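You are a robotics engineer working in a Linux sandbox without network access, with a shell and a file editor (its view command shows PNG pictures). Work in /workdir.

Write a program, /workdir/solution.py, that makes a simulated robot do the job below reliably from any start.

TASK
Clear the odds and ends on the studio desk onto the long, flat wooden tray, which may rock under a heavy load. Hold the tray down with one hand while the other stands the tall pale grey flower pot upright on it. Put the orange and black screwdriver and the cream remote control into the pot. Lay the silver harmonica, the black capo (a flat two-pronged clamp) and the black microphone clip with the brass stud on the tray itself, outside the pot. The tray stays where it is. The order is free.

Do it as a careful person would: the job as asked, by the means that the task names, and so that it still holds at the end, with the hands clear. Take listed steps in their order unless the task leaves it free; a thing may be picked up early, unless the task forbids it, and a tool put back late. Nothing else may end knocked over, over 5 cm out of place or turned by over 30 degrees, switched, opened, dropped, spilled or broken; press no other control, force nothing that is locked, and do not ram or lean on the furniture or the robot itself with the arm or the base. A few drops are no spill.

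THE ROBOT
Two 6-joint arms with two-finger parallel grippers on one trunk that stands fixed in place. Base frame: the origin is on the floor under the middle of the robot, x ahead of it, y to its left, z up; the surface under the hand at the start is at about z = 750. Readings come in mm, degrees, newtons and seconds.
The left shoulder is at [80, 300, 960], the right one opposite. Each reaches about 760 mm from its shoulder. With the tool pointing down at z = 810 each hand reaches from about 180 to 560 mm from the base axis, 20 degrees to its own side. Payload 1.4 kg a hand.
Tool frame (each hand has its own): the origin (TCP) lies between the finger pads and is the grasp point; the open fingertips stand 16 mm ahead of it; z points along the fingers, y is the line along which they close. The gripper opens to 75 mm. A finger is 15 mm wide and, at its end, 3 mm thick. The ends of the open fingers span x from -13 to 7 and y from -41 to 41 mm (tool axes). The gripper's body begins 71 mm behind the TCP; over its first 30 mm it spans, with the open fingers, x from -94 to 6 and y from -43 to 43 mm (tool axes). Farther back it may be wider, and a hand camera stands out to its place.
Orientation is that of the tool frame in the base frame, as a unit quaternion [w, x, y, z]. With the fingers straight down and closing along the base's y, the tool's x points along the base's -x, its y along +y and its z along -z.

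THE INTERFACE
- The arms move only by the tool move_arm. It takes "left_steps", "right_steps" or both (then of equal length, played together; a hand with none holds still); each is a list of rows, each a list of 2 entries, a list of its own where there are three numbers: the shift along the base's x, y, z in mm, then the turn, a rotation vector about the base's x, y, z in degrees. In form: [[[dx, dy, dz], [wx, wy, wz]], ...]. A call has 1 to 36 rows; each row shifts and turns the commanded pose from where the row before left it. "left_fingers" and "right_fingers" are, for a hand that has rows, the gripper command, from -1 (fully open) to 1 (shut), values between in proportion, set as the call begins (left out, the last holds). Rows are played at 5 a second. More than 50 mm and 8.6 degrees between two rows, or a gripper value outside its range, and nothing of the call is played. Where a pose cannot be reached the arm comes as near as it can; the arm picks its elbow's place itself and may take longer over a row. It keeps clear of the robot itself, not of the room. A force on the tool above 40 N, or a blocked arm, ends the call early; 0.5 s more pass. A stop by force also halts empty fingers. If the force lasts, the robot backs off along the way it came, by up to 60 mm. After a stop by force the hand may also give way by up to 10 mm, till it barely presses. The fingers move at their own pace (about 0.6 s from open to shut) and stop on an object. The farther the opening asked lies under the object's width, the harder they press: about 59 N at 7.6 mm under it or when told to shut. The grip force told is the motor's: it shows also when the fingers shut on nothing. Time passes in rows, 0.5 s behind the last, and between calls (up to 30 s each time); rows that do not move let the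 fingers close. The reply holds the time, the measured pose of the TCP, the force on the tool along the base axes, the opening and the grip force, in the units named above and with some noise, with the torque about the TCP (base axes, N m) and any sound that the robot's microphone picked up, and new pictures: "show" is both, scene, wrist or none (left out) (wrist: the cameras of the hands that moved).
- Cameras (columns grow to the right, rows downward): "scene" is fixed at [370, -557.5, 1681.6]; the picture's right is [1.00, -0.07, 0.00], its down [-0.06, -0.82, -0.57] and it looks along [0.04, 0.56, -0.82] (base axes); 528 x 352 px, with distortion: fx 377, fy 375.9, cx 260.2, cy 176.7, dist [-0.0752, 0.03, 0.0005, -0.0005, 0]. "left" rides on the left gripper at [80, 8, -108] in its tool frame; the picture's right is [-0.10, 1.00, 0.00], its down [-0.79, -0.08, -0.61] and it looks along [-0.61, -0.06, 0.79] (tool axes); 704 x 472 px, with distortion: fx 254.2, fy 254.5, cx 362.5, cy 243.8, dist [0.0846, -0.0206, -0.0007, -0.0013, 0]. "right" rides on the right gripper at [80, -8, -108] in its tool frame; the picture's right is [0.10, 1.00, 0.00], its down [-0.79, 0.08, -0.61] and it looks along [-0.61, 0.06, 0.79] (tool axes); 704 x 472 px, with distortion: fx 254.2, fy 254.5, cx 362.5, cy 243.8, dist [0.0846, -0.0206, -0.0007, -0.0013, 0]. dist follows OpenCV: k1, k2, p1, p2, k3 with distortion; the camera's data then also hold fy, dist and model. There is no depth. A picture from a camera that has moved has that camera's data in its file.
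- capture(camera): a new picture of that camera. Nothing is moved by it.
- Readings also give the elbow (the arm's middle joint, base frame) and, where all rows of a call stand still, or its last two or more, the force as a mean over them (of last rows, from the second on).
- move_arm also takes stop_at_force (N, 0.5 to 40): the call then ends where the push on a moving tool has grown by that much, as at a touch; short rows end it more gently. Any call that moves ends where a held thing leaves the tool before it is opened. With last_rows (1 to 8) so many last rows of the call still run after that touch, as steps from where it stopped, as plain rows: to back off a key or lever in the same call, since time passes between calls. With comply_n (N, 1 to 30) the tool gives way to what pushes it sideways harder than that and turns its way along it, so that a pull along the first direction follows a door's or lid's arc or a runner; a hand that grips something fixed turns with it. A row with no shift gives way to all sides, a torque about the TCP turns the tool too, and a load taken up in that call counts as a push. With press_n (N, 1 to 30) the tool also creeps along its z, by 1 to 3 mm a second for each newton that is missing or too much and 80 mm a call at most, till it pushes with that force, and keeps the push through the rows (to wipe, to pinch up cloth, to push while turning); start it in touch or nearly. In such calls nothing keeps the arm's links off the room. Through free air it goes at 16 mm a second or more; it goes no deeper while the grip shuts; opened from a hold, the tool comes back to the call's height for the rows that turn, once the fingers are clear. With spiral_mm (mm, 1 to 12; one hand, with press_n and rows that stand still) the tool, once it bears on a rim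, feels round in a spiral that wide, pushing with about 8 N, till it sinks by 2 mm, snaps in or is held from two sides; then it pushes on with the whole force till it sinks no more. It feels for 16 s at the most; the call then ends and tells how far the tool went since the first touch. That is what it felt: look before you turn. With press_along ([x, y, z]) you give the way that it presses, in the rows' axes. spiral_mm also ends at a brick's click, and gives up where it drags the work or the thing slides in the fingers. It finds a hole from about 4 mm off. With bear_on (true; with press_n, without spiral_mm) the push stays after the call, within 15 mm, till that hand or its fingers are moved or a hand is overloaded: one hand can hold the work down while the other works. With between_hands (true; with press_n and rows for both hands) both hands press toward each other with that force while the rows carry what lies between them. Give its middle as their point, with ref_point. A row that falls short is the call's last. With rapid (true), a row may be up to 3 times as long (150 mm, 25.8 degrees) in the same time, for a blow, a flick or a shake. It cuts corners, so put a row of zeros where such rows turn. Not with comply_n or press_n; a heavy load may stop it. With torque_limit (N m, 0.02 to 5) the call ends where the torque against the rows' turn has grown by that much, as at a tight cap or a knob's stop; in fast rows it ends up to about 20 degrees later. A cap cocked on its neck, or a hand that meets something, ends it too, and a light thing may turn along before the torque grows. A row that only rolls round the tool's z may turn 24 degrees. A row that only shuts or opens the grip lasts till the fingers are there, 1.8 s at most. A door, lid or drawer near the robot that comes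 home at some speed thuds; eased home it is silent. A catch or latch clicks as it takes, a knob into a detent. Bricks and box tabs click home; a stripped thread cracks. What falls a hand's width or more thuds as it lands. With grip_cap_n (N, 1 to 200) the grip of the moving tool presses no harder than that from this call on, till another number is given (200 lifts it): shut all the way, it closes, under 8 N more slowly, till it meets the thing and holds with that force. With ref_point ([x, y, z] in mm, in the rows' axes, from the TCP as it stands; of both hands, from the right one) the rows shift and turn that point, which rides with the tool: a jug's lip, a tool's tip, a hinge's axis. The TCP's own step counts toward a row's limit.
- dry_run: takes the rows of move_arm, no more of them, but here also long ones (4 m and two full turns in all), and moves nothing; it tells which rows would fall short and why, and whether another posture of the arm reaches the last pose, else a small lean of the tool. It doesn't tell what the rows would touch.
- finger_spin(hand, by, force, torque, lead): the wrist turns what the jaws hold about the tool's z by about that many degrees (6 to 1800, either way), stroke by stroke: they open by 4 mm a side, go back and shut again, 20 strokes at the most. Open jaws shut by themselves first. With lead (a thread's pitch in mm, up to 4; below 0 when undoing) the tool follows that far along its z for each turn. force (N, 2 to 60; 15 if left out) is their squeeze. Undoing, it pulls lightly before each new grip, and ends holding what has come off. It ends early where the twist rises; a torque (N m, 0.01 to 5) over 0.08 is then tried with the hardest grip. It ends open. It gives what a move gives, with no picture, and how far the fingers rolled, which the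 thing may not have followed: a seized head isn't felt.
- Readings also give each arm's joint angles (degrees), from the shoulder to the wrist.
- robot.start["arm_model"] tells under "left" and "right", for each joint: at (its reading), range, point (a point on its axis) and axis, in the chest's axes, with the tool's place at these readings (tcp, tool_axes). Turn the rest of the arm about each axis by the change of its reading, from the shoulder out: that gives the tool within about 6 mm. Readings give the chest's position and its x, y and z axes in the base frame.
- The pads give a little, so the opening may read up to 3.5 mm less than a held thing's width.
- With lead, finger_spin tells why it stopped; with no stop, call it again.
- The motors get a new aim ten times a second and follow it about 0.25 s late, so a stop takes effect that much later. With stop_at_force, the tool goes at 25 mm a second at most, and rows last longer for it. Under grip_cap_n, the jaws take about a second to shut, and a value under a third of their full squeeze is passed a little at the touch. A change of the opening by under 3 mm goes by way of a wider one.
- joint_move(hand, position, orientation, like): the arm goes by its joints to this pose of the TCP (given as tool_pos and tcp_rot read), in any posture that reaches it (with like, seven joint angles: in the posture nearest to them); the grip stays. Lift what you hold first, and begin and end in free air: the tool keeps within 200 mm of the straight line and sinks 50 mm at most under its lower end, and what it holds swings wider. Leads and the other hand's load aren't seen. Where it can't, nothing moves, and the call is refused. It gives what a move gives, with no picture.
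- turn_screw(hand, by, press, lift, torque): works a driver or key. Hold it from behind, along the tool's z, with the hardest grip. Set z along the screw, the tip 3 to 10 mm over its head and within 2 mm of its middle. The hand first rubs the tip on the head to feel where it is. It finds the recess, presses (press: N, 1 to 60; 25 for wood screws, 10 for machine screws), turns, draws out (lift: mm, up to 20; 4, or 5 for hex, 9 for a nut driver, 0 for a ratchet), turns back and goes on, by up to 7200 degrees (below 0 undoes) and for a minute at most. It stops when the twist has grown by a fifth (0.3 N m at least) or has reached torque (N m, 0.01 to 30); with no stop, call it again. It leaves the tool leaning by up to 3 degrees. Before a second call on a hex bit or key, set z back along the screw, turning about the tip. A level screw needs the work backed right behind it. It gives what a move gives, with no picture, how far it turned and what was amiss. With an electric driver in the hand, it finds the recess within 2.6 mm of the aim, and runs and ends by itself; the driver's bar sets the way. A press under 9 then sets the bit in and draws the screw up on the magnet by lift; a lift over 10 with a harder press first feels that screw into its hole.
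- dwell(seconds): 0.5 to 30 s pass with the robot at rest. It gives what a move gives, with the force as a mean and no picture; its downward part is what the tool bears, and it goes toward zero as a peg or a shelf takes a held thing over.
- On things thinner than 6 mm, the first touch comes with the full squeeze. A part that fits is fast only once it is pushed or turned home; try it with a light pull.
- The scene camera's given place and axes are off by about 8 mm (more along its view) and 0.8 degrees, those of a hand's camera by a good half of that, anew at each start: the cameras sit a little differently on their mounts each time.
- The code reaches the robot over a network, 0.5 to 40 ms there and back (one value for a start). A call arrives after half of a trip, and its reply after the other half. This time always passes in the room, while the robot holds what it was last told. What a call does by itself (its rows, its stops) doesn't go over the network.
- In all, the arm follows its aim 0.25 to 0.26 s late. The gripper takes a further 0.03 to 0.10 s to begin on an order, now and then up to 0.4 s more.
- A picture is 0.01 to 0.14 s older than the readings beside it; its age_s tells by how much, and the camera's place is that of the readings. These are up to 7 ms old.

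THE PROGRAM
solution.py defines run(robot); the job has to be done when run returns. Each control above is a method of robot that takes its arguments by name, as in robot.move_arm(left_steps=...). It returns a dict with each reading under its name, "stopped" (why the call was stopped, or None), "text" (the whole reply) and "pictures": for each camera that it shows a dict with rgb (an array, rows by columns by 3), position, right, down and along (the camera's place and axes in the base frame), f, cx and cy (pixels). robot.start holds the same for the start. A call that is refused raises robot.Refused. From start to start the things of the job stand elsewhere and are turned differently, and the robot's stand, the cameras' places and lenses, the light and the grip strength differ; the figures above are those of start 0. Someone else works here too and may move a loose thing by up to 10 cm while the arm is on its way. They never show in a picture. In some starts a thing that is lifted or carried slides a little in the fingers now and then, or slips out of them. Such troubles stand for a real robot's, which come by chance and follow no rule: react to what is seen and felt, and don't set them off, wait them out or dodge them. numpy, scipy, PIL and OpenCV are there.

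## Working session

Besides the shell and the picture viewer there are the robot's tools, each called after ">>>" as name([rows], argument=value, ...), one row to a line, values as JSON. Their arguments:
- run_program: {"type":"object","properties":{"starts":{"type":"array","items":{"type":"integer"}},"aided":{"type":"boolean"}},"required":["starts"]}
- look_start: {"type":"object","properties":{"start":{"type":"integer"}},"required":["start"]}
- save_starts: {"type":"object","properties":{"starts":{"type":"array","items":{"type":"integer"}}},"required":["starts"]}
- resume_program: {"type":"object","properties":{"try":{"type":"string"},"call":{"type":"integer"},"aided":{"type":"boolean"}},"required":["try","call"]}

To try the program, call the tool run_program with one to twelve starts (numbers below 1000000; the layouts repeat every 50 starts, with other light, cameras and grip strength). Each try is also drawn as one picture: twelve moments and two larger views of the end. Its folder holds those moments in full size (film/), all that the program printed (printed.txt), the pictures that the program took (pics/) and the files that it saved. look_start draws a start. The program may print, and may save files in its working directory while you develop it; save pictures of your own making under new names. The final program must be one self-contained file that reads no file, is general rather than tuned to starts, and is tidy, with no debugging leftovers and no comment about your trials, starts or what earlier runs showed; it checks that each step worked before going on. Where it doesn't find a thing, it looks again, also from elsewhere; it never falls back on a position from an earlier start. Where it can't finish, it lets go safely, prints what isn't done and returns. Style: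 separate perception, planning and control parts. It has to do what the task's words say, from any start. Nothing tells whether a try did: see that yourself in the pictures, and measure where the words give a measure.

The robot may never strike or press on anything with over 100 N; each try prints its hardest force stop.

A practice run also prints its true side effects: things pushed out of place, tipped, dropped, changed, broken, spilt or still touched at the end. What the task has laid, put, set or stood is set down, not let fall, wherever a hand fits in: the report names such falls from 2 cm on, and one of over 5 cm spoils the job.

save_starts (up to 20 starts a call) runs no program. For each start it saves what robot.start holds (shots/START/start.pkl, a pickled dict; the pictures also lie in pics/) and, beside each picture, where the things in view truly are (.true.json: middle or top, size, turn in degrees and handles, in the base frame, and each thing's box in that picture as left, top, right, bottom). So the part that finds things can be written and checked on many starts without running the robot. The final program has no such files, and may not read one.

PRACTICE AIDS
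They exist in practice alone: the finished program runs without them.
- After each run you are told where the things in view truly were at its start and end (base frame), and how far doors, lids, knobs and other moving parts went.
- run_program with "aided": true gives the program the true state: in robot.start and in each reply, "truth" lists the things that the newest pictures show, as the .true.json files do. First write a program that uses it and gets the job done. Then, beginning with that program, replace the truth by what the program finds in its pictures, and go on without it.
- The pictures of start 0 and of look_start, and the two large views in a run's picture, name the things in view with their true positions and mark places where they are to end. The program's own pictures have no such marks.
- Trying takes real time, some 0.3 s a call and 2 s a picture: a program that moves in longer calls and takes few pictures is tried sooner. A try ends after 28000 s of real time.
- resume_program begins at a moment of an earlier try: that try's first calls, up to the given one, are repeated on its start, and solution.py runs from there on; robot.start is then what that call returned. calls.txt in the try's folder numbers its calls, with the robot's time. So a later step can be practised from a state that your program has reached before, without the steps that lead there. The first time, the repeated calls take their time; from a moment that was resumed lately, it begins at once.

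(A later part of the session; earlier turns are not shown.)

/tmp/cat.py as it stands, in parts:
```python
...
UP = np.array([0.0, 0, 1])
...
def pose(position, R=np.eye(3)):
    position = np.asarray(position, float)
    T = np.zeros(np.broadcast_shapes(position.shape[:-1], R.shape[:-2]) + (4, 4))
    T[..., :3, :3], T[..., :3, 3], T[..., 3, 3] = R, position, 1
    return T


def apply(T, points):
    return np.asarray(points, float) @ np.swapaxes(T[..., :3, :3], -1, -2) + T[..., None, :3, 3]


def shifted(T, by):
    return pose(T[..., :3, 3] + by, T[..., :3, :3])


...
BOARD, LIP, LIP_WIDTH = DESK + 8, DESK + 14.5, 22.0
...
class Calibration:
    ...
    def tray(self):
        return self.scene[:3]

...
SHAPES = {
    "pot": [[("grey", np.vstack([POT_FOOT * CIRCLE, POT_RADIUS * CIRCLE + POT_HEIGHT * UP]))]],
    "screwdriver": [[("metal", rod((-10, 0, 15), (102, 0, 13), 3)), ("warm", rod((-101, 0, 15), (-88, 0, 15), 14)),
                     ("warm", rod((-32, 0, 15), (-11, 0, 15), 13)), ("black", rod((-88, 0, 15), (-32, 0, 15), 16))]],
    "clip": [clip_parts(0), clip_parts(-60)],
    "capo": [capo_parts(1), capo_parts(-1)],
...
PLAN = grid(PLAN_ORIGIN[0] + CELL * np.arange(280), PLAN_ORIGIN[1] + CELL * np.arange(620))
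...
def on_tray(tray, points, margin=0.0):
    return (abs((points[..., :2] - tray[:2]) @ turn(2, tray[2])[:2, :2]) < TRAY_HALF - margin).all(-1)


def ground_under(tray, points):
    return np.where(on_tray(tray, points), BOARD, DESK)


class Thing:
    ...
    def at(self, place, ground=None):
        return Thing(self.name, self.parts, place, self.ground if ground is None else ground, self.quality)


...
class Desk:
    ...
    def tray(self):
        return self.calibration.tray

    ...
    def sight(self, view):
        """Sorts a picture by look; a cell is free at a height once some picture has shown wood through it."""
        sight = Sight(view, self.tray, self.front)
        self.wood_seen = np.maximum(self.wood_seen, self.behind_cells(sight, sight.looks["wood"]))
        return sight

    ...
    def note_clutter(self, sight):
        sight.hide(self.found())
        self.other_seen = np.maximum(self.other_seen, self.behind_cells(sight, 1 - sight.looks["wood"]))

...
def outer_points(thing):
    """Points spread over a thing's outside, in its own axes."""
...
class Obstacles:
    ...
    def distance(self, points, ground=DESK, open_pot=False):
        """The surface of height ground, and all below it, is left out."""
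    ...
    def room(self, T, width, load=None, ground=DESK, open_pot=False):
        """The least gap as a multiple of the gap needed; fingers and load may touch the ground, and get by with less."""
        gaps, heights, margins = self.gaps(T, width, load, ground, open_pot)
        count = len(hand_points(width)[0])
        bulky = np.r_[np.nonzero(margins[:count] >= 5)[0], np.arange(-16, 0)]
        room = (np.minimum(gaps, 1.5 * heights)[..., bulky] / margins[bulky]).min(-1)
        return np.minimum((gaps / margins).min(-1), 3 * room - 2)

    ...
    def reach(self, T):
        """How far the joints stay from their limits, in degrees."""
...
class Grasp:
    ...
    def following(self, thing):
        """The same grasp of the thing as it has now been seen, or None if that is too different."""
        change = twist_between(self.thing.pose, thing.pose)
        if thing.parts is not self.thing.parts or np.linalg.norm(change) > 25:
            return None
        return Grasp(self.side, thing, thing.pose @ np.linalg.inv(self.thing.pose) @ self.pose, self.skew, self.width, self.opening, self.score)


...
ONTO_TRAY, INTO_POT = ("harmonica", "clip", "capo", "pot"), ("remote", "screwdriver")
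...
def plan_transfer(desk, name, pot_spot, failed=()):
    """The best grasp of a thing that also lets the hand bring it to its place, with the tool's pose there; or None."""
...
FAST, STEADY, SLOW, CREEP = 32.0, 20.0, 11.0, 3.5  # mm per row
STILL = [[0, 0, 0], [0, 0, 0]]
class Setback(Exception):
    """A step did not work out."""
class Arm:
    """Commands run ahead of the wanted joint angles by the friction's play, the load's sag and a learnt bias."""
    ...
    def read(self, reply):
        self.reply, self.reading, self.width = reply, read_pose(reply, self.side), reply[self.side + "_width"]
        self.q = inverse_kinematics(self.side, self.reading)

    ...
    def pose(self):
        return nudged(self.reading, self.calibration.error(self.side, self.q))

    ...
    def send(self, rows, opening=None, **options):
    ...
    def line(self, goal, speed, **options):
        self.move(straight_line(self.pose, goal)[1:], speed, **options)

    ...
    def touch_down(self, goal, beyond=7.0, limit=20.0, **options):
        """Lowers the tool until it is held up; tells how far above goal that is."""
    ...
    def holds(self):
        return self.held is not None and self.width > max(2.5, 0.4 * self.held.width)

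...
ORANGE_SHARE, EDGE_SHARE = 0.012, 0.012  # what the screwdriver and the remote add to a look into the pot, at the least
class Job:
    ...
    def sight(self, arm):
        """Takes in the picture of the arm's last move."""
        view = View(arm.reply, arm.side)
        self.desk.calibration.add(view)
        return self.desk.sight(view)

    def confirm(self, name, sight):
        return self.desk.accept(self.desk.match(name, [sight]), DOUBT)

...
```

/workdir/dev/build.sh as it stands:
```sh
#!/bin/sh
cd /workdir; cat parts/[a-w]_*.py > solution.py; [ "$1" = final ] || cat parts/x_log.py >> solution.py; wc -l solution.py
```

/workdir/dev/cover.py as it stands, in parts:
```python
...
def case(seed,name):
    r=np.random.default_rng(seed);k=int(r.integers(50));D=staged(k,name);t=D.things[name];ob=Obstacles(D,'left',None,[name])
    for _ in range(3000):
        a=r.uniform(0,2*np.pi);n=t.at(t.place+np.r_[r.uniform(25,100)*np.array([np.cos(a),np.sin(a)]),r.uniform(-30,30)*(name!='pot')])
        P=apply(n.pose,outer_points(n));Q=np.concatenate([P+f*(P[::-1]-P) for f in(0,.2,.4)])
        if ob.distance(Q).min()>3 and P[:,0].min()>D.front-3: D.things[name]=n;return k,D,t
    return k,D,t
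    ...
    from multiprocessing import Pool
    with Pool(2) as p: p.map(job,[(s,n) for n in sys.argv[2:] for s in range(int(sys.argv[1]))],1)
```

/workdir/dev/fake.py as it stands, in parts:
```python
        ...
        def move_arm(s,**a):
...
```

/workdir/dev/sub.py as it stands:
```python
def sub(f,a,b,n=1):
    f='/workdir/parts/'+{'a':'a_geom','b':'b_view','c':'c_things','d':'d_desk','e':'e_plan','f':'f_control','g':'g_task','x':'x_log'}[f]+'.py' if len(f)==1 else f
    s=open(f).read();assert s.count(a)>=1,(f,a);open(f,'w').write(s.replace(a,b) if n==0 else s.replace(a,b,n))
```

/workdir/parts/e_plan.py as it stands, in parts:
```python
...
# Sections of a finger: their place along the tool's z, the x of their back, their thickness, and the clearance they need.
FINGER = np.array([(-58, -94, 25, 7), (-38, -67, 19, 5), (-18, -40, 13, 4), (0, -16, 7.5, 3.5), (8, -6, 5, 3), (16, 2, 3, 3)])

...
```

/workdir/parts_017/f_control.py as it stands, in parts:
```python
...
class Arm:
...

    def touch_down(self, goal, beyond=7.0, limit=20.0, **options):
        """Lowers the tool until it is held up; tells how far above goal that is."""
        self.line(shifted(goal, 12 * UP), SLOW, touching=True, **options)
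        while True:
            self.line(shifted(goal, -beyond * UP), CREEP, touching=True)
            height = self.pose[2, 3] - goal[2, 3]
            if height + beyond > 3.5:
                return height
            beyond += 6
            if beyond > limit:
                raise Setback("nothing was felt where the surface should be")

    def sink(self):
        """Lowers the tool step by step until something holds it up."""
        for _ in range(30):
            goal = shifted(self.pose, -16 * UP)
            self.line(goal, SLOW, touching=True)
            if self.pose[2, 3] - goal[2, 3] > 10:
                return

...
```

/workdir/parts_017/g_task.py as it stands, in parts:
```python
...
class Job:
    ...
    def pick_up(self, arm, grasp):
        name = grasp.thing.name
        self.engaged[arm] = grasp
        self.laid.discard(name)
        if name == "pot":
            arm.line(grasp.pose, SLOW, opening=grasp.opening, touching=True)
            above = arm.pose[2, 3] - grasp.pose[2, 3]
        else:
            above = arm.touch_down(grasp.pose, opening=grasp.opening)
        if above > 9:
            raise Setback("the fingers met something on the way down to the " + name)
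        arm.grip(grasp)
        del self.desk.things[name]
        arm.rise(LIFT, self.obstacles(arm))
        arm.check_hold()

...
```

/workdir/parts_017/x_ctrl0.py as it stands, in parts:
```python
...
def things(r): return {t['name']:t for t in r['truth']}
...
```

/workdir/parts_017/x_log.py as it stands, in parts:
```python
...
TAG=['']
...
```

View /workdir/pics/v.png

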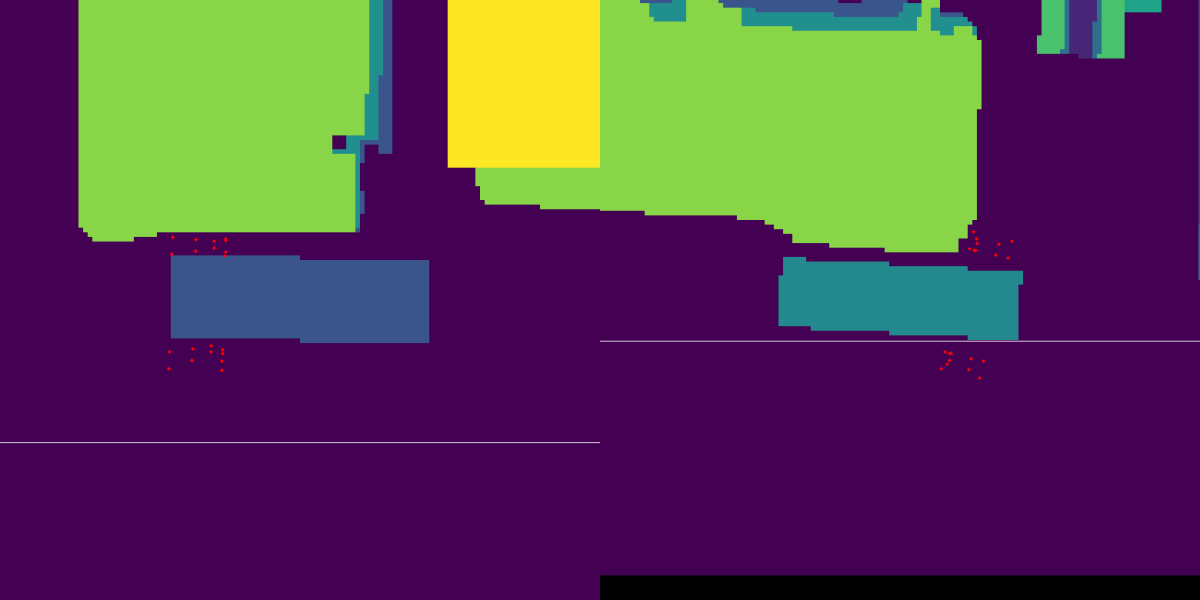

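```bash
cd /workdir; for r in 017_start58 017_start60 017_start75 017_start86; do echo $r; awk '/ approach /{a=$0;n=0} / pick_up /{n++; if(n==1)print substr(a,1,130); if(n<=2)print substr($0,1,130)}' runs/$r/debug.txt | sed 's/  */ /g' | sed 's/ w [0-9.]*//' ; done | head -90
```

```text
017_start58
 8 approach l t48 [384 223 824 y-89 l0 t0] e [ 0.8 0.5 -1.3 0. -0.1 -0.3] b [ 1 0 -1 0 0 -2]
 9 pick_up l t50 [381 217 777 y-89 l0 t0] e [-0.3 -0.3 -0.3 -0.1 0.1 -0.4] b [ 1 0 -1 0 0 -2]
 10 pick_up l t52 [381 217 766 y-89 l0 t0] e [ 0.2 0.2 7.7 -0.2 -0.2 -0.3] b [ 1 0 -1 0 0 -2]
 21 approach l t82 [603 213 835 y-124 l-6 t8] e [ 1.7 -2. 4.4 0. -0.6 -0.2] b [-2 1 -3 3 0 1]
 22 pick_up l t84 [607 218 785 y-129 l-6 t7] e [ 0.2 0.9 1.9 0.1 -0.1 0.2] b [-2 1 -3 3 0 1]
 23 pick_up l t87 [606 217 773 y-130 l-6 t7] e [-0.7 0.2 9.3 0.2 0. -0.1] b [-2 1 -3 3 0 1]
 35 approach r t119 [549 -116 831 y78 l6 t-16] e [-1.2 -3.4 1. 0. -0.2 -0.6] b [ -1 6 -13 8 -2 0]
 36 pick_up r t122 [550 -114 783 y78 l6 t-15] e [1.3 1.3 1. 0.3 0.3 0. ] b [ -1 6 -13 8 -2 0]
 37 pick_up r t124 [551 -114 768 y79 l6 t-16] e [ 2.3 1.5 4.7 0.3 -0.1 0.2] b [ -1 6 -13 8 -2 0]
 53 approach r t161 [593 -156 974 y14 l41 t0] e [-2.5 -0.9 -0.5 0.3 0.5 -0.1] b [ 0 1 -5 3 -3 1]
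 54 pick_up r t165 [599 -150 917 y15 l42 t0] e [-0.1 -0. 2.1 0.4 0.1 0.2] b [ 0 1 -5 3 -3 1]
 56 pick_up r t171 [598 -153 950 y15 l40 t0] e [ -2. -2. -11.4 -0.5 1.5 0.2] b [ 0 -8 -8 2 -3 2]
 67 approach r t227 [357 -436 824 y-126 l-29 t0] e [ 2. -4.3 1.6 -0.2 0.3 -0.6] b [ 0 1 -5 5 -6 -1]
 68 pick_up r t230 [354 -430 776 y-127 l-30 t0] e [ 1. -0.3 1.3 0.5 -0.1 0.7] b [ 0 1 -5 5 -6 -1]
 69 pick_up r t232 [353 -429 767 y-127 l-31 t0] e [ 0.3 1.4 11.7 1.7 -0.4 -0.1] b [ 0 1 -5 5 -6 -1]
 82 approach l t280 [573 122 832 y87 l-23 t-8] e [-1.5 0.7 4.6 0.4 -0.1 -0.4] b [-1 3 -2 -2 -4 2]
 83 pick_up l t283 [578 115 780 y88 l-24 t-8] e [ 1. -0.3 0.2 -0.3 -0.1 0. ] b [-1 3 -2 -2 -4 2]
 84 pick_up l t285 [577 115 771 y88 l-24 t-7] e [-0.1 -0.3 10.5 -0.6 0. -0. ] b [-1 3 -2 -2 -4 2]
017_start60
 12 approach l t74 [359 312 842 y77 l18 t-28] e [ 0.4 0.4 1.8 -0. -0.4 -0.1] b [ 1 -1 0 0 2 0]
 13 pick_up l t77 [357 310 792 y77 l18 t-27] e [-1.1 0.3 -0.2 0.3 0.5 -0.1] b [ 1 -1 0 0 2 0]
 14 pick_up l t78 [356 309 771 y77 l17 t-27] e [-1.8 -0.1 -1.2 0.1 0.6 0.3] b [ 1 -1 0 0 2 0]
 21 approach l t99 [362 310 837 y77 l0 t-24] e [ 0.3 0.8 0.2 -0.1 -0. 0.2] b [-2 -1 -3 1 -3 0]
 22 pick_up l t102 [361 312 789 y77 l0 t-23] e [ 0.9 1.3 -0.2 0. 0. 0.3] b [-2 -1 -3 1 -3 0]
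 23 pick_up l t104 [359 310 771 y77 l0 t-23] e [-0.3 -0.7 1.4 -0.2 0.1 -0. ] b [-2 -1 -3 1 -3 0]
 30 approach l t127 [368 304 832 y79 l35 t-15] e [ 1.8 -1.6 -0.6 -0.1 0.3 -0.1] b [-2 4 0 -3 -1 -2]
 31 pick_up l t130 [359 312 781 y73 l35 t-15] e [-4.1 1.2 -3.5 0.2 0.7 0.3] b [-2 4 0 -3 -1 -2]
 32 pick_up l t132 [362 310 764 y73 l35 t-15] e [-0.6 -0.9 -1.3 0.1 0.4 -0.1] b [-2 4 0 -3 -1 -2]
 45 approach l t164 [502 255 826 y-92 l0 t0] e [ 0.2 -0.1 0.3 -0.4 -0. -0.1] b [-2 1 0 -3 -2 -6]
 46 pick_up l t166 [503 252 777 y-89 l0 t0] e [ 0.2 -0.3 -0.4 -0.2 -0. -0.4] b [-2 1 0 -3 -2 -6]
 47 pick_up l t168 [503 252 768 y-89 l0 t0] e [ 0.7 -0.2 9.7 -0.2 -0.5 -0.6] b [-2 1 0 -3 -2 -6]
 59 approach r t200 [560 -65 831 y79 l5 t-15] e [ 1.7 -2.9 0.5 -0. 0.2 0.1] b [-1 -3 0 0 -1 -1]
 60 pick_up r t202 [559 -63 787 y78 l6 t-15] e [ 1.3 -0.1 4.1 0.4 0. 0.1] b [-1 -3 0 0 -1 -1]
 61 pick_up r t204 [558 -63 771 y78 l6 t-16] e [ 0.6 -0.3 7.2 0.3 -0.1 0.1] b [-1 -3 0 0 -1 -1]
 77 approach r t241 [596 -106 977 y19 l42 t0] e [-3. -1.1 2.7 0.5 0. -0.8] b [ 0 4 -6 0 1 2]
 78 pick_up r t245 [596 -104 914 y19 l41 t0] e [-0.2 -1.1 -0.4 0.1 0.1 -0.6] b [ 0 4 -6 0 1 2]
 80 pick_up r t251 [601 -105 957 y19 l42 t0] e [ 3. 0.6 -2.1 0.3 -0.1 -0.1] b [ 0 -3 -6 3 1 0]
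 91 approach r t291 [384 -277 825 y89 l12 t0] e [-1.5 0.1 -1.3 0.5 0.5 -0.6] b [ 2 0 -2 0 3 -3]
 92 pick_up r t294 [387 -278 780 y90 l11 t0] e [ 0.4 -0. 1.3 -0.1 0.3 0.1] b [ 2 0 -2 0 3 -3]
 93 pick_up r t296 [387 -278 767 y90 l11 t0] e [ 0.6 0.8 7. -0.2 0.3 0.3] b [ 2 0 -2 0 3 -3]
 104 approach l t341 [583 171 829 y87 l-29 t-7] e [-1.4 1.6 2.5 0. 0.3 -0.2] b [ -1 4 2 -11 -2 1]
 105 pick_up l t343 [583 165 779 y88 l-29 t-8] e [ 0.3 -0.7 0.2 0. -0.4 -0.2] b [ -1 4 2 -11 -2 1]
 106 pick_up l t345 [585 166 775 y89 l-31 t-8] e [ 2.8 0.6 14.8 -1.2 -0.4 0.5] b [ -1 4 2 -11 -2 1]
017_start75
 8 approach l t48 [336 235 831 y-88 l6 t8] e [ 5.5 -3. 0.6 -0.3 -0.5 -0.2] b [ 0 -3 0 0 -1 -2]
 9 pick_up l t51 [331 228 781 y-89 l6 t8] e [-0.9 -0.3 -1.3 -0.3 -0.1 -0. ] b [ 0 -3 0 0 -1 -2]
 10 pick_up l t53 [331 228 772 y-89 l6 t8] e [-0.1 -1. 8.2 -0.2 -0.4 -0. ] b [ 0 -3 0 0 -1 -2]
 21 approach l t80 [403 209 830 y-78 l12 t0] e [ 1.4 0.1 3.4 0.1 -0.6 -0.2] b [-1 -6 0 -1 -1 -1]
 22 pick_up l t83 [404 210 782 y-80 l12 t1] e [ 2. 0.6 3.1 -0.2 -1.1 0.2] b [-1 -6 0 -1 -1 -1]
 23 pick_up l t86 [403 209 769 y-81 l12 t0] e [ 0.8 -0.1 9.1 -0.1 -0.7 -0.4] b [-1 -6 0 -1 -1 -1]
 35 approach r t117 [504 -110 830 y77 l-5 t-12] e [-0.1 -0.9 1. 0.3 -0.1 0. ] b [ 0 5 -6 2 -2 0]
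 36 pick_up r t120 [503 -109 780 y77 l-6 t-11] e [-0.3 1.3 -0.7 -0.1 0.1 0. ] b [ 0 5 -6 2 -2 0]
 37 pick_up r t122 [504 -110 768 y77 l-6 t-11] e [-0. -0.5 6.5 -0. 0.1 -0.1] b [ 0 5 -6 2 -2 0]
 53 approach r t158 [565 -291 977 y0 l41 t0] e [-1.3 -2.2 2.1 0.3 0.1 -0.7] b [ 0 0 1 -2 -2 0]
 54 pick_up r t162 [567 -288 915 y0 l41 t0] e [-1.1 0.1 0.4 0.1 0.1 0.2] b [ 0 0 1 -2 -2 0]
 56 pick_up r t168 [569 -286 954 y0 l41 t1] e [ 1.1 0.1 -6.8 0.3 0.4 0.2] b [ 0 -7 -3 4 3 0]
 67 approach r t216 [338 -351 827 y75 l0 t-4] e [ 1.1 0.6 -0.7 0.2 -0.2 0.4] b [ 0 0 -6 2 -2 0]
 68 pick_up r t218 [340 -351 780 y75 l0 t-4] e [ 2.2 -0.4 0.4 0.2 -0.1 0.1] b [ 0 0 -6 2 -2 0]
 69 pick_up r t220 [340 -352 777 y74 l0 t-4] e [ 1.9 -1.4 17. -0.9 0.1 -0.2] b [ 0 0 -6 2 -2 0]
 76 approach r t256 [319 -378 826 y-105 l17 t0] e [-3.8 1.2 -0.5 0.3 0.5 -0.3] b [-1 -1 3 -2 0 0]
 77 pick_up r t259 [320 -381 778 y-105 l17 t0] e [-2.4 -0.3 -0.9 0.1 0.3 -0.1] b [-1 -1 3 -2 0 0]
 78 pick_up r t261 [320 -380 767 y-105 l18 t0] e [-2.9 1.5 6.7 0.1 0.4 0.1] b [-1 -1 3 -2 0 0]
 89 approach l t309 [527 123 828 y89 l-24 t-7] e [ 0.5 2. 0.8 -0.1 0.1 0. ] b [ 2 -2 4 -7 0 4]
 90 pick_up l t311 [528 114 783 y89 l-24 t-8] e [ 0.6 -1.8 3. -0.1 -0.1 -0.1] b [ 2 -2 4 -7 0 4]
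 91 pick_up l t314 [529 114 774 y89 l-24 t-8] e [ 1.6 -0.9 12.9 -0.7 -0.3 -0.1] b [ 2 -2 4 -7 0 4]
017_start86
 8 approach l t48 [436 222 824 y-89 l0 t0] e [ 0.7 -0.9 -1.9 -0.1 -0. 0.1] b [ 0 -1 0 -4 0 -2]
 9 pick_up l t50 [434 216 777 y-89 l0 t0] e [ 2. -0. -0.3 0.1 -0.5 -0.4] b [ 0 -1 0 -4 0 -2]
 10 pick_up l t52 [434 216 765 y-89 l0 t0] e [ 2.1 -0.3 7. -0.3 -0.6 -0.1] b [ 0 -1 0 -4 0 -2]
 21 approach l t81 [631 216 839 y-101 l6 t19] e [ 0.1 -2. -0.1 0. 0.2 0.1] b [-2 -7 7 -5 -1 -2]
 22 pick_up l t83 [636 220 797 y-102 l5 t20] e [ 2.3 0.5 6. -0.2 -1. 0.2] b [-2 -7 7 -5 -1 -2]
 23 pick_up l t86 [635 218 777 y-102 l6 t21] e [ 1. -0.8 5.2 -0.4 -1. -0.4] b [-2 -7 7 -5 -1 -2]
 35 approach r t118 [603 -112 836 y78 l12 t-16] e [ 2.1 -1.6 5.4 0.6 -0.3 -0.1] b [ 1 -3 4 0 -3 0]
 36 pick_up r t121 [599 -112 785 y78 l12 t-15] e [-1.9 1.6 1.9 0.1 0.2 0.3] b [ 1 -3 4 0 -3 0]
 37 pick_up r t123 [598 -115 771 y77 l11 t-15] e [-2.7 -1.1 6.9 0.1 0.6 -0.1] b [ 1 -3 4 0 -3 0]
 53 approach r t160 [642 -151 981 y19 l42 t0] e [-1.8 0.7 6.8 0.6 -0.2 -0.3] b [ 1 1 2 -5 1 0]
 54 pick_up r t165 [645 -152 913 y20 l42 t0] e [ 1.4 0.7 -1.2 -0.1 -0.1 0.1] b [ 1 1 2 -5 1 0]
 56 pick_up r t170 [645 -155 956 y20 l42 t-1] e [-1.4 0.3 -2.2 0.1 0.1 0.3] b [ 1 6 -11 2 1 0]
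 67 approach r t214 [434 -327 829 y79 l11 t-3] e [ 1. 0.5 0.2 0.1 0.5 -0.2] b [-1 7 -1 -2 -2 -2]
 68 pick_up r t216 [427 -325 777 y80 l12 t-3] e [-4.2 0.7 -3.9 0.2 0.6 0.1] b [-1 7 -1 -2 -2 -2]
 69 pick_up r t218 [425 -325 767 y80 l11 t-3] e [-6. 0.3 5.4 -0.1 1. 0.1] b [-1 7 -1 -2 -2 -2]
 107 approach l t518 [623 123 837 y88 l-18 t-16] e [ 0.6 1.3 4.2 -0. -0.6 -0.1] b [-1 3 0 -3 -1 1]
 108 pick_up l t521 [627 115 784 y89 l-18 t-16] e [ 2.7 -0.6 -0.5 -0.1 -0.5 -0.1] b [-1 3 0 -3 -1 1]
 109 pick_up l t524 [625 114 775 y89 l-18 t-16] e [ 1.2 -1.1 9.3 -0. -0. 0. ] b [-1 3 0 -3 -1 1]
```

```bash
cd /workdir/dev; export OMP_NUM_THREADS=1 OPENBLAS_NUM_THREADS=1; python - <<'E'
from sub import sub
sub('e','(0, -16, 7.5, 3.5), (8, -6, 5, 3), (16, 2, 3, 3)])','(0, -18, 7.5, 3.5), (8, -12, 5, 3), (16, -7, 3, 3)])')
sub('g','''        if name == "pot":
            arm.line(grasp.pose, SLOW, opening=grasp.opening, touching=True)
            above = arm.pose[2, 3] - grasp.pose[2, 3]
        else:
            above = arm.touch_down(grasp.pose, opening=grasp.opening)
''','''        arm.line(shifted(grasp.pose, 38 * UP), SLOW, opening=grasp.opening)
        if name == "pot":
            arm.line(grasp.pose, SLOW, touching=True)
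            above = arm.pose[2, 3] - grasp.pose[2, 3]
        else:
            above = arm.touch_down(grasp.pose)
''')
sub('f','''    def touch_down(self, goal, beyond=7.0, limit=20.0, **options):''','''    def touch_down(self, goal, beyond=7.0, limit=20.0):''')
sub('f','SLOW, touching=True, **options)\n        while True','SLOW, touching=True)\n        while True')
s=open('cover.py').read()
s=s.replace('''        P=apply(n.pose,outer''','''        if seed>=1000:
            to=D.tray[:2]+[0,-110 if name in INTO_POT else 120];p=t.place[:2]+r.random()*(to-t.place[:2])+r.normal(size=2)*50
            n=t.at(np.r_[p,r.uniform(0,360)],ground_under(D.tray,p));P=apply(n.pose,outer_points(n))
            if ob.distance(P,BOARD).min()>1 and p[0]>D.front+15 and on_tray(D.tray,p,15): D.things[name]=n;return k,D,t
        P=apply(n.pose,outer''').replace("range(int(sys.argv[1]))","range(*map(int,sys.argv[1].split(':')))")
open('cover.py','w').write(s)
E
cat > csum.sh <<'E'
awk '{r="NONE"; if($0~/PLAN -/)r="POOR"; else if($0~/PLAN/)r="PLAN"; if($0~/GRASP/)r="GRASP"; c[$1" "r]++} END{for(k in c)print k,c[k]}' $1 | sort | tr '\n' ';'; echo; grep -v PLAN $1
E
(timeout 1500 python cover.py 0:70 capo screwdriver remote > /tmp/cov.txt; timeout 900 python cover.py 1000:1040 screwdriver remote > /tmp/cov2.txt) ; sh csum.sh /tmp/cov.txt; sh csum.sh /tmp/cov2.txt
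```

```text
Still running in the background as job /tmp/bash_jobs.1000/d8f238c33bb5 (pid 5443).
```

```bash
cat /tmp/bash_jobs.1000/d8f238c33bb5/stdout /tmp/bash_jobs.1000/d8f238c33bb5/stderr; grep "PLAN -" /tmp/cov.txt /tmp/cov2.txt | cut -d: -f2 | head -40
```

```text
capo PLAN 39;capo POOR 31;remote GRASP 1;remote NONE 1;remote PLAN 61;remote POOR 7;screwdriver NONE 1;screwdriver PLAN 65;screwdriver POOR 4;
screwdriver 28 L33 [606.9 121.8  87.6] [35.9  3.8 -9.4] NONE 1s
remote 4 L36 [ 458.9 -460.9   82.2] [ 23.9 -95.9  -7.8] GRASP 19s
remote 34 L3 [ 415.6 -324.9   86.3] [ 28.6 -17.9  -6.7] NONE 4s
remote NONE 3;remote PLAN 35;remote POOR 2;screwdriver GRASP 2;screwdriver NONE 5;screwdriver PLAN 29;screwdriver POOR 4;
screwdriver 1004 L36 [520.8 -68.4 143.2] [-109.2 -118.4  233.2] GRASP 1s
screwdriver 1005 L21 [612.3 -32.5  80.9] [ -17.7 -132.5  170.9] NONE 0s
screwdriver 1010 L34 [345.  -60.4 203.4] [-188.  -187.4  110.4] NONE 1s
screwdriver 1012 L37 [473.4 -23.8 147.3] [-101.6 -153.8   54.3] NONE 1s
screwdriver 1028 L29 [552.5 -46.3 150.6] [ -77.5 -146.3  240.6] NONE 0s
screwdriver 1032 L21 [598.3 -11.2  89.4] [ -31.7 -111.2  179.4] NONE 0s
screwdriver 1038 L22 [509.4  43.8  25.9] [ -71.6 -154.2  114.9] GRASP 1s
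remote 1004 L36 [ 545.6 -243.7  201.8] [110.6 121.3 111.8] NONE 1s
remote 1007 L2 [ 453.4 -141.6  199.4] [125.4 235.4 280.4] NONE 1s
remote 1023 L13 [ 578.9 -163.3  127.3] [205.9 264.7  36.3] NONE 1s
capo 1 L23 [547.8   1.4  -0.4] [-26.2  -0.6  -0.4] PLAN -0.5 left 1s
capo 2 L41 [513.8 -27.8  -1.8] [-10.2 -29.8  -1.8] PLAN -0.1 left 2s
capo 4 L36 [ 606.3 -128.2   -0.1] [-17.7 -30.2  -0.1] PLAN -3.2 right 1s
capo 9 L21 [645.5 -63.3   6.7] [ 21.5 -15.3   6.7] PLAN -0.9 left 1s
capo 12 L30 [563.8 -76.3 -17.4] [-10.2 -28.3 -17.4] PLAN -0.8 left 1s
capo 15 L46 [ 563.8 -125.4   -2.1] [-10.2 -27.4  -2.1] PLAN -0.1 right 1s
capo 16 L26 [591.2 -70.5  18.1] [ 17.2 -22.5  18.1] PLAN -0.4 right 1s
capo 19 L29 [611.1 -79.3  10.4] [-12.9 -31.3  10.4] PLAN -0.5 right 1s
capo 24 L19 [511.3 -78.   -5.8] [-12.7 -30.   -5.8] PLAN -0.3 left 2s
capo 26 L43 [629.2 -24.9   8.4] [  5.2 -26.9   8.4] PLAN -0.2 right 1s
capo 27 L0 [540.7 -69.8  28.4] [ 16.7 -21.8  28.4] PLAN -0.7 right 2s
capo 28 L33 [561.2 -23.6   4.9] [-12.8  24.4   4.9] PLAN -0.1 left 2s
capo 30 L5 [558.4 -69.4   3.7] [-15.6 -21.4   3.7] PLAN -0.7 left 1s
capo 32 L43 [613.8 -30.5   9.9] [-10.2 -32.5   9.9] PLAN -0.3 right 1s
capo 31 L27 [ 558.4 -126.5    5.5] [-15.6 -28.5   5.5] PLAN -1.1 right 2s
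capo 36 L19 [540.  -75.   13.2] [ 16.  -27.   13.2] PLAN -0.0 right 2s
capo 38 L12 [641.3 -67.6  13.8] [ 17.3 -19.6  13.8] PLAN -0.5 left 1s
capo 39 L48 [631.4 -72.4  23.9] [  7.4 -24.4  23.9] PLAN -0.3 right 1s
capo 40 L28 [558.  -73.1  -8.7] [-16.  -25.1  -8.7] PLAN -2.2 left 2s
capo 42 L4 [605.6 -23.3  -5.1] [-18.4 -25.3  -5.1] PLAN -2.4 left 1s
capo 47 L4 [609.2 -23.6  -0.5] [-14.8 -25.6  -0.5] PLAN -1.3 left 1s
capo 49 L2 [516.  -27.1 -14.4] [ -8.  -29.1 -14.4] PLAN -0.0 left 2s
capo 51 L19 [540.8 -69.8  15. ] [ 16.8 -21.8  15. ] PLAN -0.1 right 2s
capo 52 L48 [614.5 -78.5  13.4] [ -9.5 -30.5  13.4] PLAN -0.1 right 1s
capo 55 L48 [618.4 -73.6  -9.4] [ -5.6 -25.6  -9.4] PLAN -0.2 right 1s
capo 57 L3 [556.4 -72.1   1. ] [-17.6 -24.1   1. ] PLAN -2.3 left 2s
capo 58 L25 [ 543.2 -117.7   22.4] [ 19.2 -19.7  22.4] PLAN -0.4 right 3s
capo 60 L8 [ 562.6 -122.     4.1] [-11.4 -24.    4.1] PLAN -0.1 right 2s
capo 65 L8 [ 562.6 -125.5  -13.3] [-11.4 -27.5 -13.3] PLAN -1.1 left 2s
capo 64 L25 [ 543.7 -122.3   29.1] [ 19.7 -24.3  29.1] PLAN -1.0 right 2s
capo 68 L24 [561.4 -75.6  11.7] [-12.6 -27.6  11.7] PLAN -0.3 right 2s
screwdriver 25 L25 [539.9 -43.2 -98.8] [  9.9 -93.2  -8.8] PLAN -1.3 left 8s
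screwdriver 41 L33 [561.2  29.   87.3] [ -9.8 -89.   -9.7] PLAN -0.3 left 2s
screwdriver 46 L25 [558.7  37.4 -82.2] [ 28.7 -12.6   7.8] PLAN -0.3 left 2s
screwdriver 57 L3 [558.1 137.7  82.8] [-28.9  22.7  -4.2] PLAN -0.8 left 3s
remote 0 L42 [ 418.2 -476.2   98.4] [ 36.2 -86.2   6.4] PLAN -0.9 right 3s
remote 3 L40 [ 411.8 -382.2   92. ] [ 35.8 -65.2  11. ] PLAN -1.2 right 3s
remote 5 L33 [ 406.7 -401.5  -95.9] [ 22.7 -59.5 -12.9] PLAN -1.8 right 11s
remote 9 L21 [ 458.5 -328.3   86.2] [ 23.5 -13.3  -3.8] PLAN -0.2 right 4s
remote 39 L48 [ 459.8 -478.1   71.7] [  6.8 -74.1 -17.3] PLAN -0.7 right 30s
```

```bash
cd /workdir/dev; export OMP_NUM_THREADS=1 OPENBLAS_NUM_THREADS=1; python - <<'E'
from sub import sub
sub('g','ORANGE_SHARE, EDGE_SHARE = 0.012, 0.012','ORANGE_SHARE, EDGE_SHARE = 0.005, 0.035')
sub('g','''        for _ in range(4):
            grasp, _ = plan_transfer(self.desk, name, self.pot_spot, self.failed[name]) or (None, None)
            if grasp is None:
''','''        for count in range(4):
            grasp, _ = plan_transfer(self.desk, name, self.pot_spot, self.failed[name]) or (None, None)
            if count == 0 and name != "pot" and (grasp is None or grasp.score < 0):  # gaps show best from straight above
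                self.check_place(name, self.look_at(self.desk.things[name].pose[:3, 3], 70, 190, self.attempts[name], 20))
                continue
            if grasp is None:
''')
sub('g','''            sight = self.sight(arm)
            if not self.confirm(name, sight):
                raise Setback("the " + name + " is no longer where it was")
            self.desk.note_clutter(sight)
            grasp, obstacles = grasp.following(self.desk.things[name]), self.obstacles(arm)
            if grasp and obstacles.reach(grasp.pose[None]) > -1 and obstacles.room(grasp.pose, grasp.opening, None, grasp.thing.ground, True) > 0.7:
                return arm, grasp
''','''            needed = min(0.7, self.obstacles(arm).room(grasp.pose, grasp.opening, None, grasp.thing.ground, True) - 0.1 * (count + 1))
            self.check_place(name, self.sight(arm))
            grasp, obstacles = grasp.following(self.desk.things[name]), self.obstacles(arm)
            if grasp and obstacles.reach(grasp.pose[None]) > -1 and obstacles.room(grasp.pose, grasp.opening, None, grasp.thing.ground, True) > needed:
                return arm, grasp
''')
sub('g','''    def look_at(self''','''    def check_place(self, name, sight):
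        if sight:
            if not self.confirm(name, sight):
                raise Setback("the " + name + " is no longer where it was")
            self.desk.note_clutter(sight)

    def look_at(self''')
sub('x','''    def move_arm(s, **k):
''','''    def move_arm(s, **k):
        if EXTRA[0] and not getattr(s.r,'replay',0): k['show']='wrist'
''')
sub('x','''_run=run
''','''EXTRA=[False]
_ch=Arm.check_hold
def check_hold(self):
    if self.holds() and TAG[0] in('pick_up','transfer'):
        EXTRA[0]=True
        try: self.send([STILL])
        finally: EXTRA[0]=False
        self.reply['_hand']=(self.held.thing.name,[x is self.held.thing.parts for x in SHAPES[self.held.thing.name]].index(True),self.held.in_hand,self.pose)
    _ch(self)
Arm.check_hold=check_hold
_run=run
''')
E
cd ..; dev/build.sh; cd dev; timeout 580 python fake.py 1 10 28 36 4 39 5 3 44 > /tmp/f.txt; cut -c1-700 /tmp/f.txt
```

```text
1814 solution.py
28 38s harmonica -110.0 left 1.3 w28 o38 skew0 [362 343 766 y90 l0 t0] 2.5s | clip -110.0 left 1.8 w55 o75 skew0 [428 253 767 y91 l12 t0] 0.9s | capo -110.0 right 0.7 w9 o30 skew0 [554 -61 770 y79 l6 t-16] 0.9s | pot -110.0 right 1.9 w9 o52 skew0 [596 -105 915 y20 l42 t0] 0.7s | remote -110.0 right 2.5 w34 o60 skew0 [385 -291 767 y90 l12 t0] 4.3s | screwdriver -110.0 left 2.7 w32 o58 skew0 [580 174 767 y90 l-24 t0] 4.6s | All is done.
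10 42s harmonica -110.0 left 0.7 w28 o46 skew0 [365 319 767 y87 l24 t0] 2.8s | clip -110.0 left 1.8 w55 o75 skew0 [500 248 767 y90 l12 t0] 0.8s | capo -110.0 right 0.7 w9 o30 skew0 [554 -61 770 y79 l6 t-16] 0.9s | pot -110.0 right 1.9 w9 o52 skew0 [596 -105 915 y20 l42 t0] 0.8s | remote -110.0 right 2.5 w34 o60 skew0 [385 -291 767 y90 l12 t0] 4.8s | screwdriver -110.0 left 2.7 w32 o58 skew0 [580 174 767 y90 l-24 t0] 5.1s | All is done.
36 42s harmonica -110.0 left 2.5 w28 o58 skew0 [435 223 766 y-90 l0 t0] 2.9s | clip -110.0 left 1.3 w52 o75 skew0 [636 217 778 y-100 l0 t20] 0.7s | capo -110.0 right 0.7 w9 o30 skew0 [604 -112 771 y79 l12 t-16] 1.0s | pot -110.0 right 1.7 w9 o52 skew0 [658 -287 915 y-10 l42 t0] 0.6s | remote -110.0 right 2.7 w34 o60 skew0 [435 -327 767 y90 l12 t0] 8.6s | screwdriver -110.0 left 2.3 w32 o58 skew0 [625 123 775 y90 l-17 t-16] 4.0s | All is done.
4 41s harmonica -110.0 left 1.7 w28 o46 skew0 [444 294 768 y-1 l-6 t-4] 2.0s | clip -110.0 left 1.8 w55 o75 skew0 [550 298 767 y90 l12 t0] 0.9s | capo -110.0 left 0.3 w9 o30 skew0 [603 -7 772 y79 l-12 t-24] 0.6s | pot -110.0 right 1.4 w9 o52 skew0 [640 -57 915 y25 l48 t0] 0.8s | remote -110.0 right 1.4 w34 o49 skew0 [450 -291 771 y-86 l17 t8] 8.5s | screwdriver -110.0 left 2.3 w32 o58 skew0 [625 223 775 y90 l-17 t-16] 6.4s | All is done.
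5 47s harmonica -110.0 left 2.5 w28 o58 skew0 [385 273 766 y-90 l0 t0] 3.5s | clip -110.0 left 1.8 w55 o75 skew0 [500 248 767 y90 l12 t0] 1.1s | capo -110.0 right 0.7 w9 o30 skew0 [554 -61 770 y79 l6 t-16] 1.6s | pot -110.0 right 1.9 w9 o52 skew0 [596 -105 915 y20 l42 t0] 1.5s | remote -110.0 right 2.9 w34 o60 skew0 [372 -347 767 y-84 l24 t0] 3.4s | screwdriver -110.0 left 2.7 w32 o58 skew0 [580 174 767 y90 l-24 t0] 6.7s | All is done.
3 52s harmonica -110.0 left 2.5 w28 o58 skew0 [385 273 766 y-90 l0 t0] 3.1s | clip -110.0 left 1.8 w55 o75 skew0 [500 248 767 y90 l12 t0] 1.0s | capo -110.0 right 0.7 w9 o30 skew0 [554 -61 770 y79 l6 t-16] 1.7s | pot -110.0 right 1.9 w9 o52 skew0 [596 -105 915 y20 l42 t0] 0.9s | remote -110.0 right 2.2 w34 o60 skew-10 [384 -270 767 y83 l24 t0] 6.8s | screwdriver -110.0 left 1.7 w32 o58 skew0 [578 44 775 y-93 l12 t16] 8.4s | All is done.
39 117s clip -110.0 left 1.8 w55 o75 skew0 [520 286 766 y-93 l-6 t0] 0.8s | capo -110.0 left 0.4 w9 o30 skew0 [602 -8 772 y79 l-6 t-24] 0.8s | harmonica -110.0 left 2.5 w28 o58 skew0 [435 323 766 y-90 l0 t0] 6.2s | pot -110.0 right 1.4 w9 o52 skew0 [640 -57 915 y25 l48 t0] 1.0s | remote -110.0 right 2.8 w34 o60 skew0 [410 -266 767 y-69 l12 t0] 5.1s | screwdriver -110.0 left 1.7 w32 o58 skew0 [627 144 777 y-86 l17 t20] 1.5s | Setback: the screwdriver is caught on the pot's rim | All is done.
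44 32s harmonica -110.0 left 2.2 w28 o58 skew0 [402 310 771 y3 l17 t8] 1.4s | clip -110.0 left 1.8 w42 o61 skew0 [617 298 769 y-24 l24 t-4] 0.8s | capo -110.0 left 0.7 w43 o66 skew12 [575 11 769 y-78 l36 t4] 1.0s | pot -110.0 right 1.9 w9 o52 skew0 [590 -57 915 y25 l42 t0] 0.9s | remote -110.0 right 1.7 w34 o49 skew0 [395 -288 769 y77 l12 t-4] 4.2s | screwdriver -110.0 left 2.7 w32 o58 skew0 [579 224 769 y90 l-24 t-4] 3.3s | All is done.
```

```bash
cd /workdir/dev; export OMP_NUM_THREADS=1 OPENBLAS_NUM_THREADS=1; timeout 580 python fake.py 0 39 > /tmp/f.txt; grep -n -A28 "^plan screwdriver" /tmp/f.txt | cut -c1-170; grep "ahead" /tmp/f.txt
```

```text
98:plan screwdriver -110.0 left 1.7 w32 o58 skew0 [627 144 777 y-86 l17 t20] 1.5s
99-    92 park r t130 [234 -301 919 y0 l5 t0] e [-0.5 -1.6 -0.1 -0.3 -0.5  0. ] w 75.0 b [0 0 0 0 0 0]
100-    93 approach l t133 [627 141 830 y-86 l18 t19] e [-0.2 -3.1 -6.3 -0.1  0.3 -0.6] w 58.0 b [ 0  0 -8 12  0  0]
101-    94 pick_up l t134 [625 148 804 y-85 l17 t18] e [ -2.5   3.9 -11.1   0.5   1.1   0.6] w 58.0 b [ 0  0 -8 12  0  0]
102-    95 pick_up l t135 [623 142 778 y-86 l17 t18] e [ -3.9  -2.  -11.1   0.2   1.1  -0.6] w 58.0 b [ 0  0 -8 12  0  0]
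103-    96 pick_up l t136 [624 148 776 y-85 l17 t18] e [-2.7  3.9  6.5  0.5  1.1  0.6] w 58.0 b [ 0  0 -8 12  0  0]
104-  touch -0.5
105-    97 pick_up l t137 [621 149 776 y-85 l17 t17] e [-3.4  1.   5.5  0.3  1.1 -0. ] w 58.0 b [ 0  0 -8 12  0  0]
106-  grip 32 of 32
107-    99 pick_up l t140 [622 148 821 y-85 l17 t18] e [ 0.6 -0.9  4.5 -0.3 -0.2  0. ] w 32 b [ 0  0 -8 12  0  0]
108-    101 transfer l t146 [451 -133 1143 y-39 l95 t7] e [-2.5  0.5 -0.6 -0.3  0.1  0. ] w 32 b [ 0  0 -8 12  0  0]
109-    103 lower_into_pot l t148 [450 -134 1088 y-39 l94 t8] e [  0.1  -2.1 -12.4   1.    0.5   0.1] w 32 b [ 0  0 -8 12  0  0]
110-    104 lower_into_pot l t148 [450 -134 1088 y-39 l94 t8] e [-0. -0. -0.  0.  0. -0.] w 32 b [ 0  0 -8 12  0  0]
111-    105 transfer l t149 [454 -132 1148 y-39 l96 t7] e [ 0.3  1.7  3.9 -0.4 -0.1 -0.1] w 32 b [ 0  0 -8 12  0  0]
112-Setback: the screwdriver is caught on the pot's rim
113-    106 recover l t151 [452 -130 1197 y-39 l96 t7] e [-1.7  2.1  4.  -0.3 -0.2  0. ] w 32 b [  0   0 -10  12   0   0]
114-    107 recover l t156 [627 146 816 y-86 l17 t19] e [-0.1  1.6 -5.9  0.   0.6 -0.1] w 32 b [  0   0 -10  12   0   0]
115-    108 set_down l t157 [624 143 779 y-86 l17 t19] e [-2.8 -0.8 -9.8  0.4  0.8  0.1] w 32 b [  0   0 -10  12   0   0]
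116-    109 set_down l t159 [625 146 778 y-86 l17 t19] e [-1.7  2.1  8.3  0.1  0.8 -0.1] w 32 b [  0   0 -10  12   0   0]
117-  touch 1.3
118-    110 set_down l t159 [623 147 772 y-86 l17 t18] e [-1.9  1.3 -6.1  0.5  0.7 -0.1] w 32 b [  0   0 -10  12   0   0]
119-    112 set_down l t162 [625 147 841 y-86 l17 t19] e [ 1.6 -0.5  6.  -0.2 -0.6  0. ] w 54.0 b [  0   0 -10  12   0   0]
120-    113 park l t165 [307 331 899 y0 l4 t0] e [-2.2  1.3 -0.7  0.2  0.2  0.5] w 54.0 b [  0   0 -10  12   0   0]
121-    114 look_into_pot r t169 [467 -157 1031 y-98 l-20 t10] e [ 0.5  2.3 -1.9  0.3  0.6  0.1] w 75.0 b [0 0 0 0 0 0]
122-    115 park r t173 [234 -301 919 y0 l5 t0] e [-0.5 -1.6 -0.1 -0.3 -0.5  0. ] w 75.0 b [0 0 0 0 0 0]
123-All is done.
 (ahead) capo -110.0 None 2.9s
 (ahead) capo -110.0 None 1.6s
 (ahead) clip -110.0 None 6.1s
 (ahead) clip -110.0 None 6.4s
 (ahead) capo -110.0 None 1.6s
 (ahead) clip -110.0 None 6.5s
 (ahead) capo -110.0 None 3.0s
 (ahead) capo -110.0 None 1.8s
 (ahead) capo -110.0 None 3.0s
 (ahead) capo -110.0 None 1.7s
```

```bash
cd /workdir/dev; python - <<'E'
from sub import sub
sub('g','''            if np.linalg.norm((arm.pose - stage[-1])[:3, 3]) > 12:
''','''            miss = (arm.pose - stage[-1])[:3, 3]
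            if miss[2] > 10 or np.linalg.norm(miss[:2]) > 14:
''')
E
cd ..; dev/build.sh; rm -rf parts_018; cp -r parts parts_018
```

```text
1815 solution.py
```

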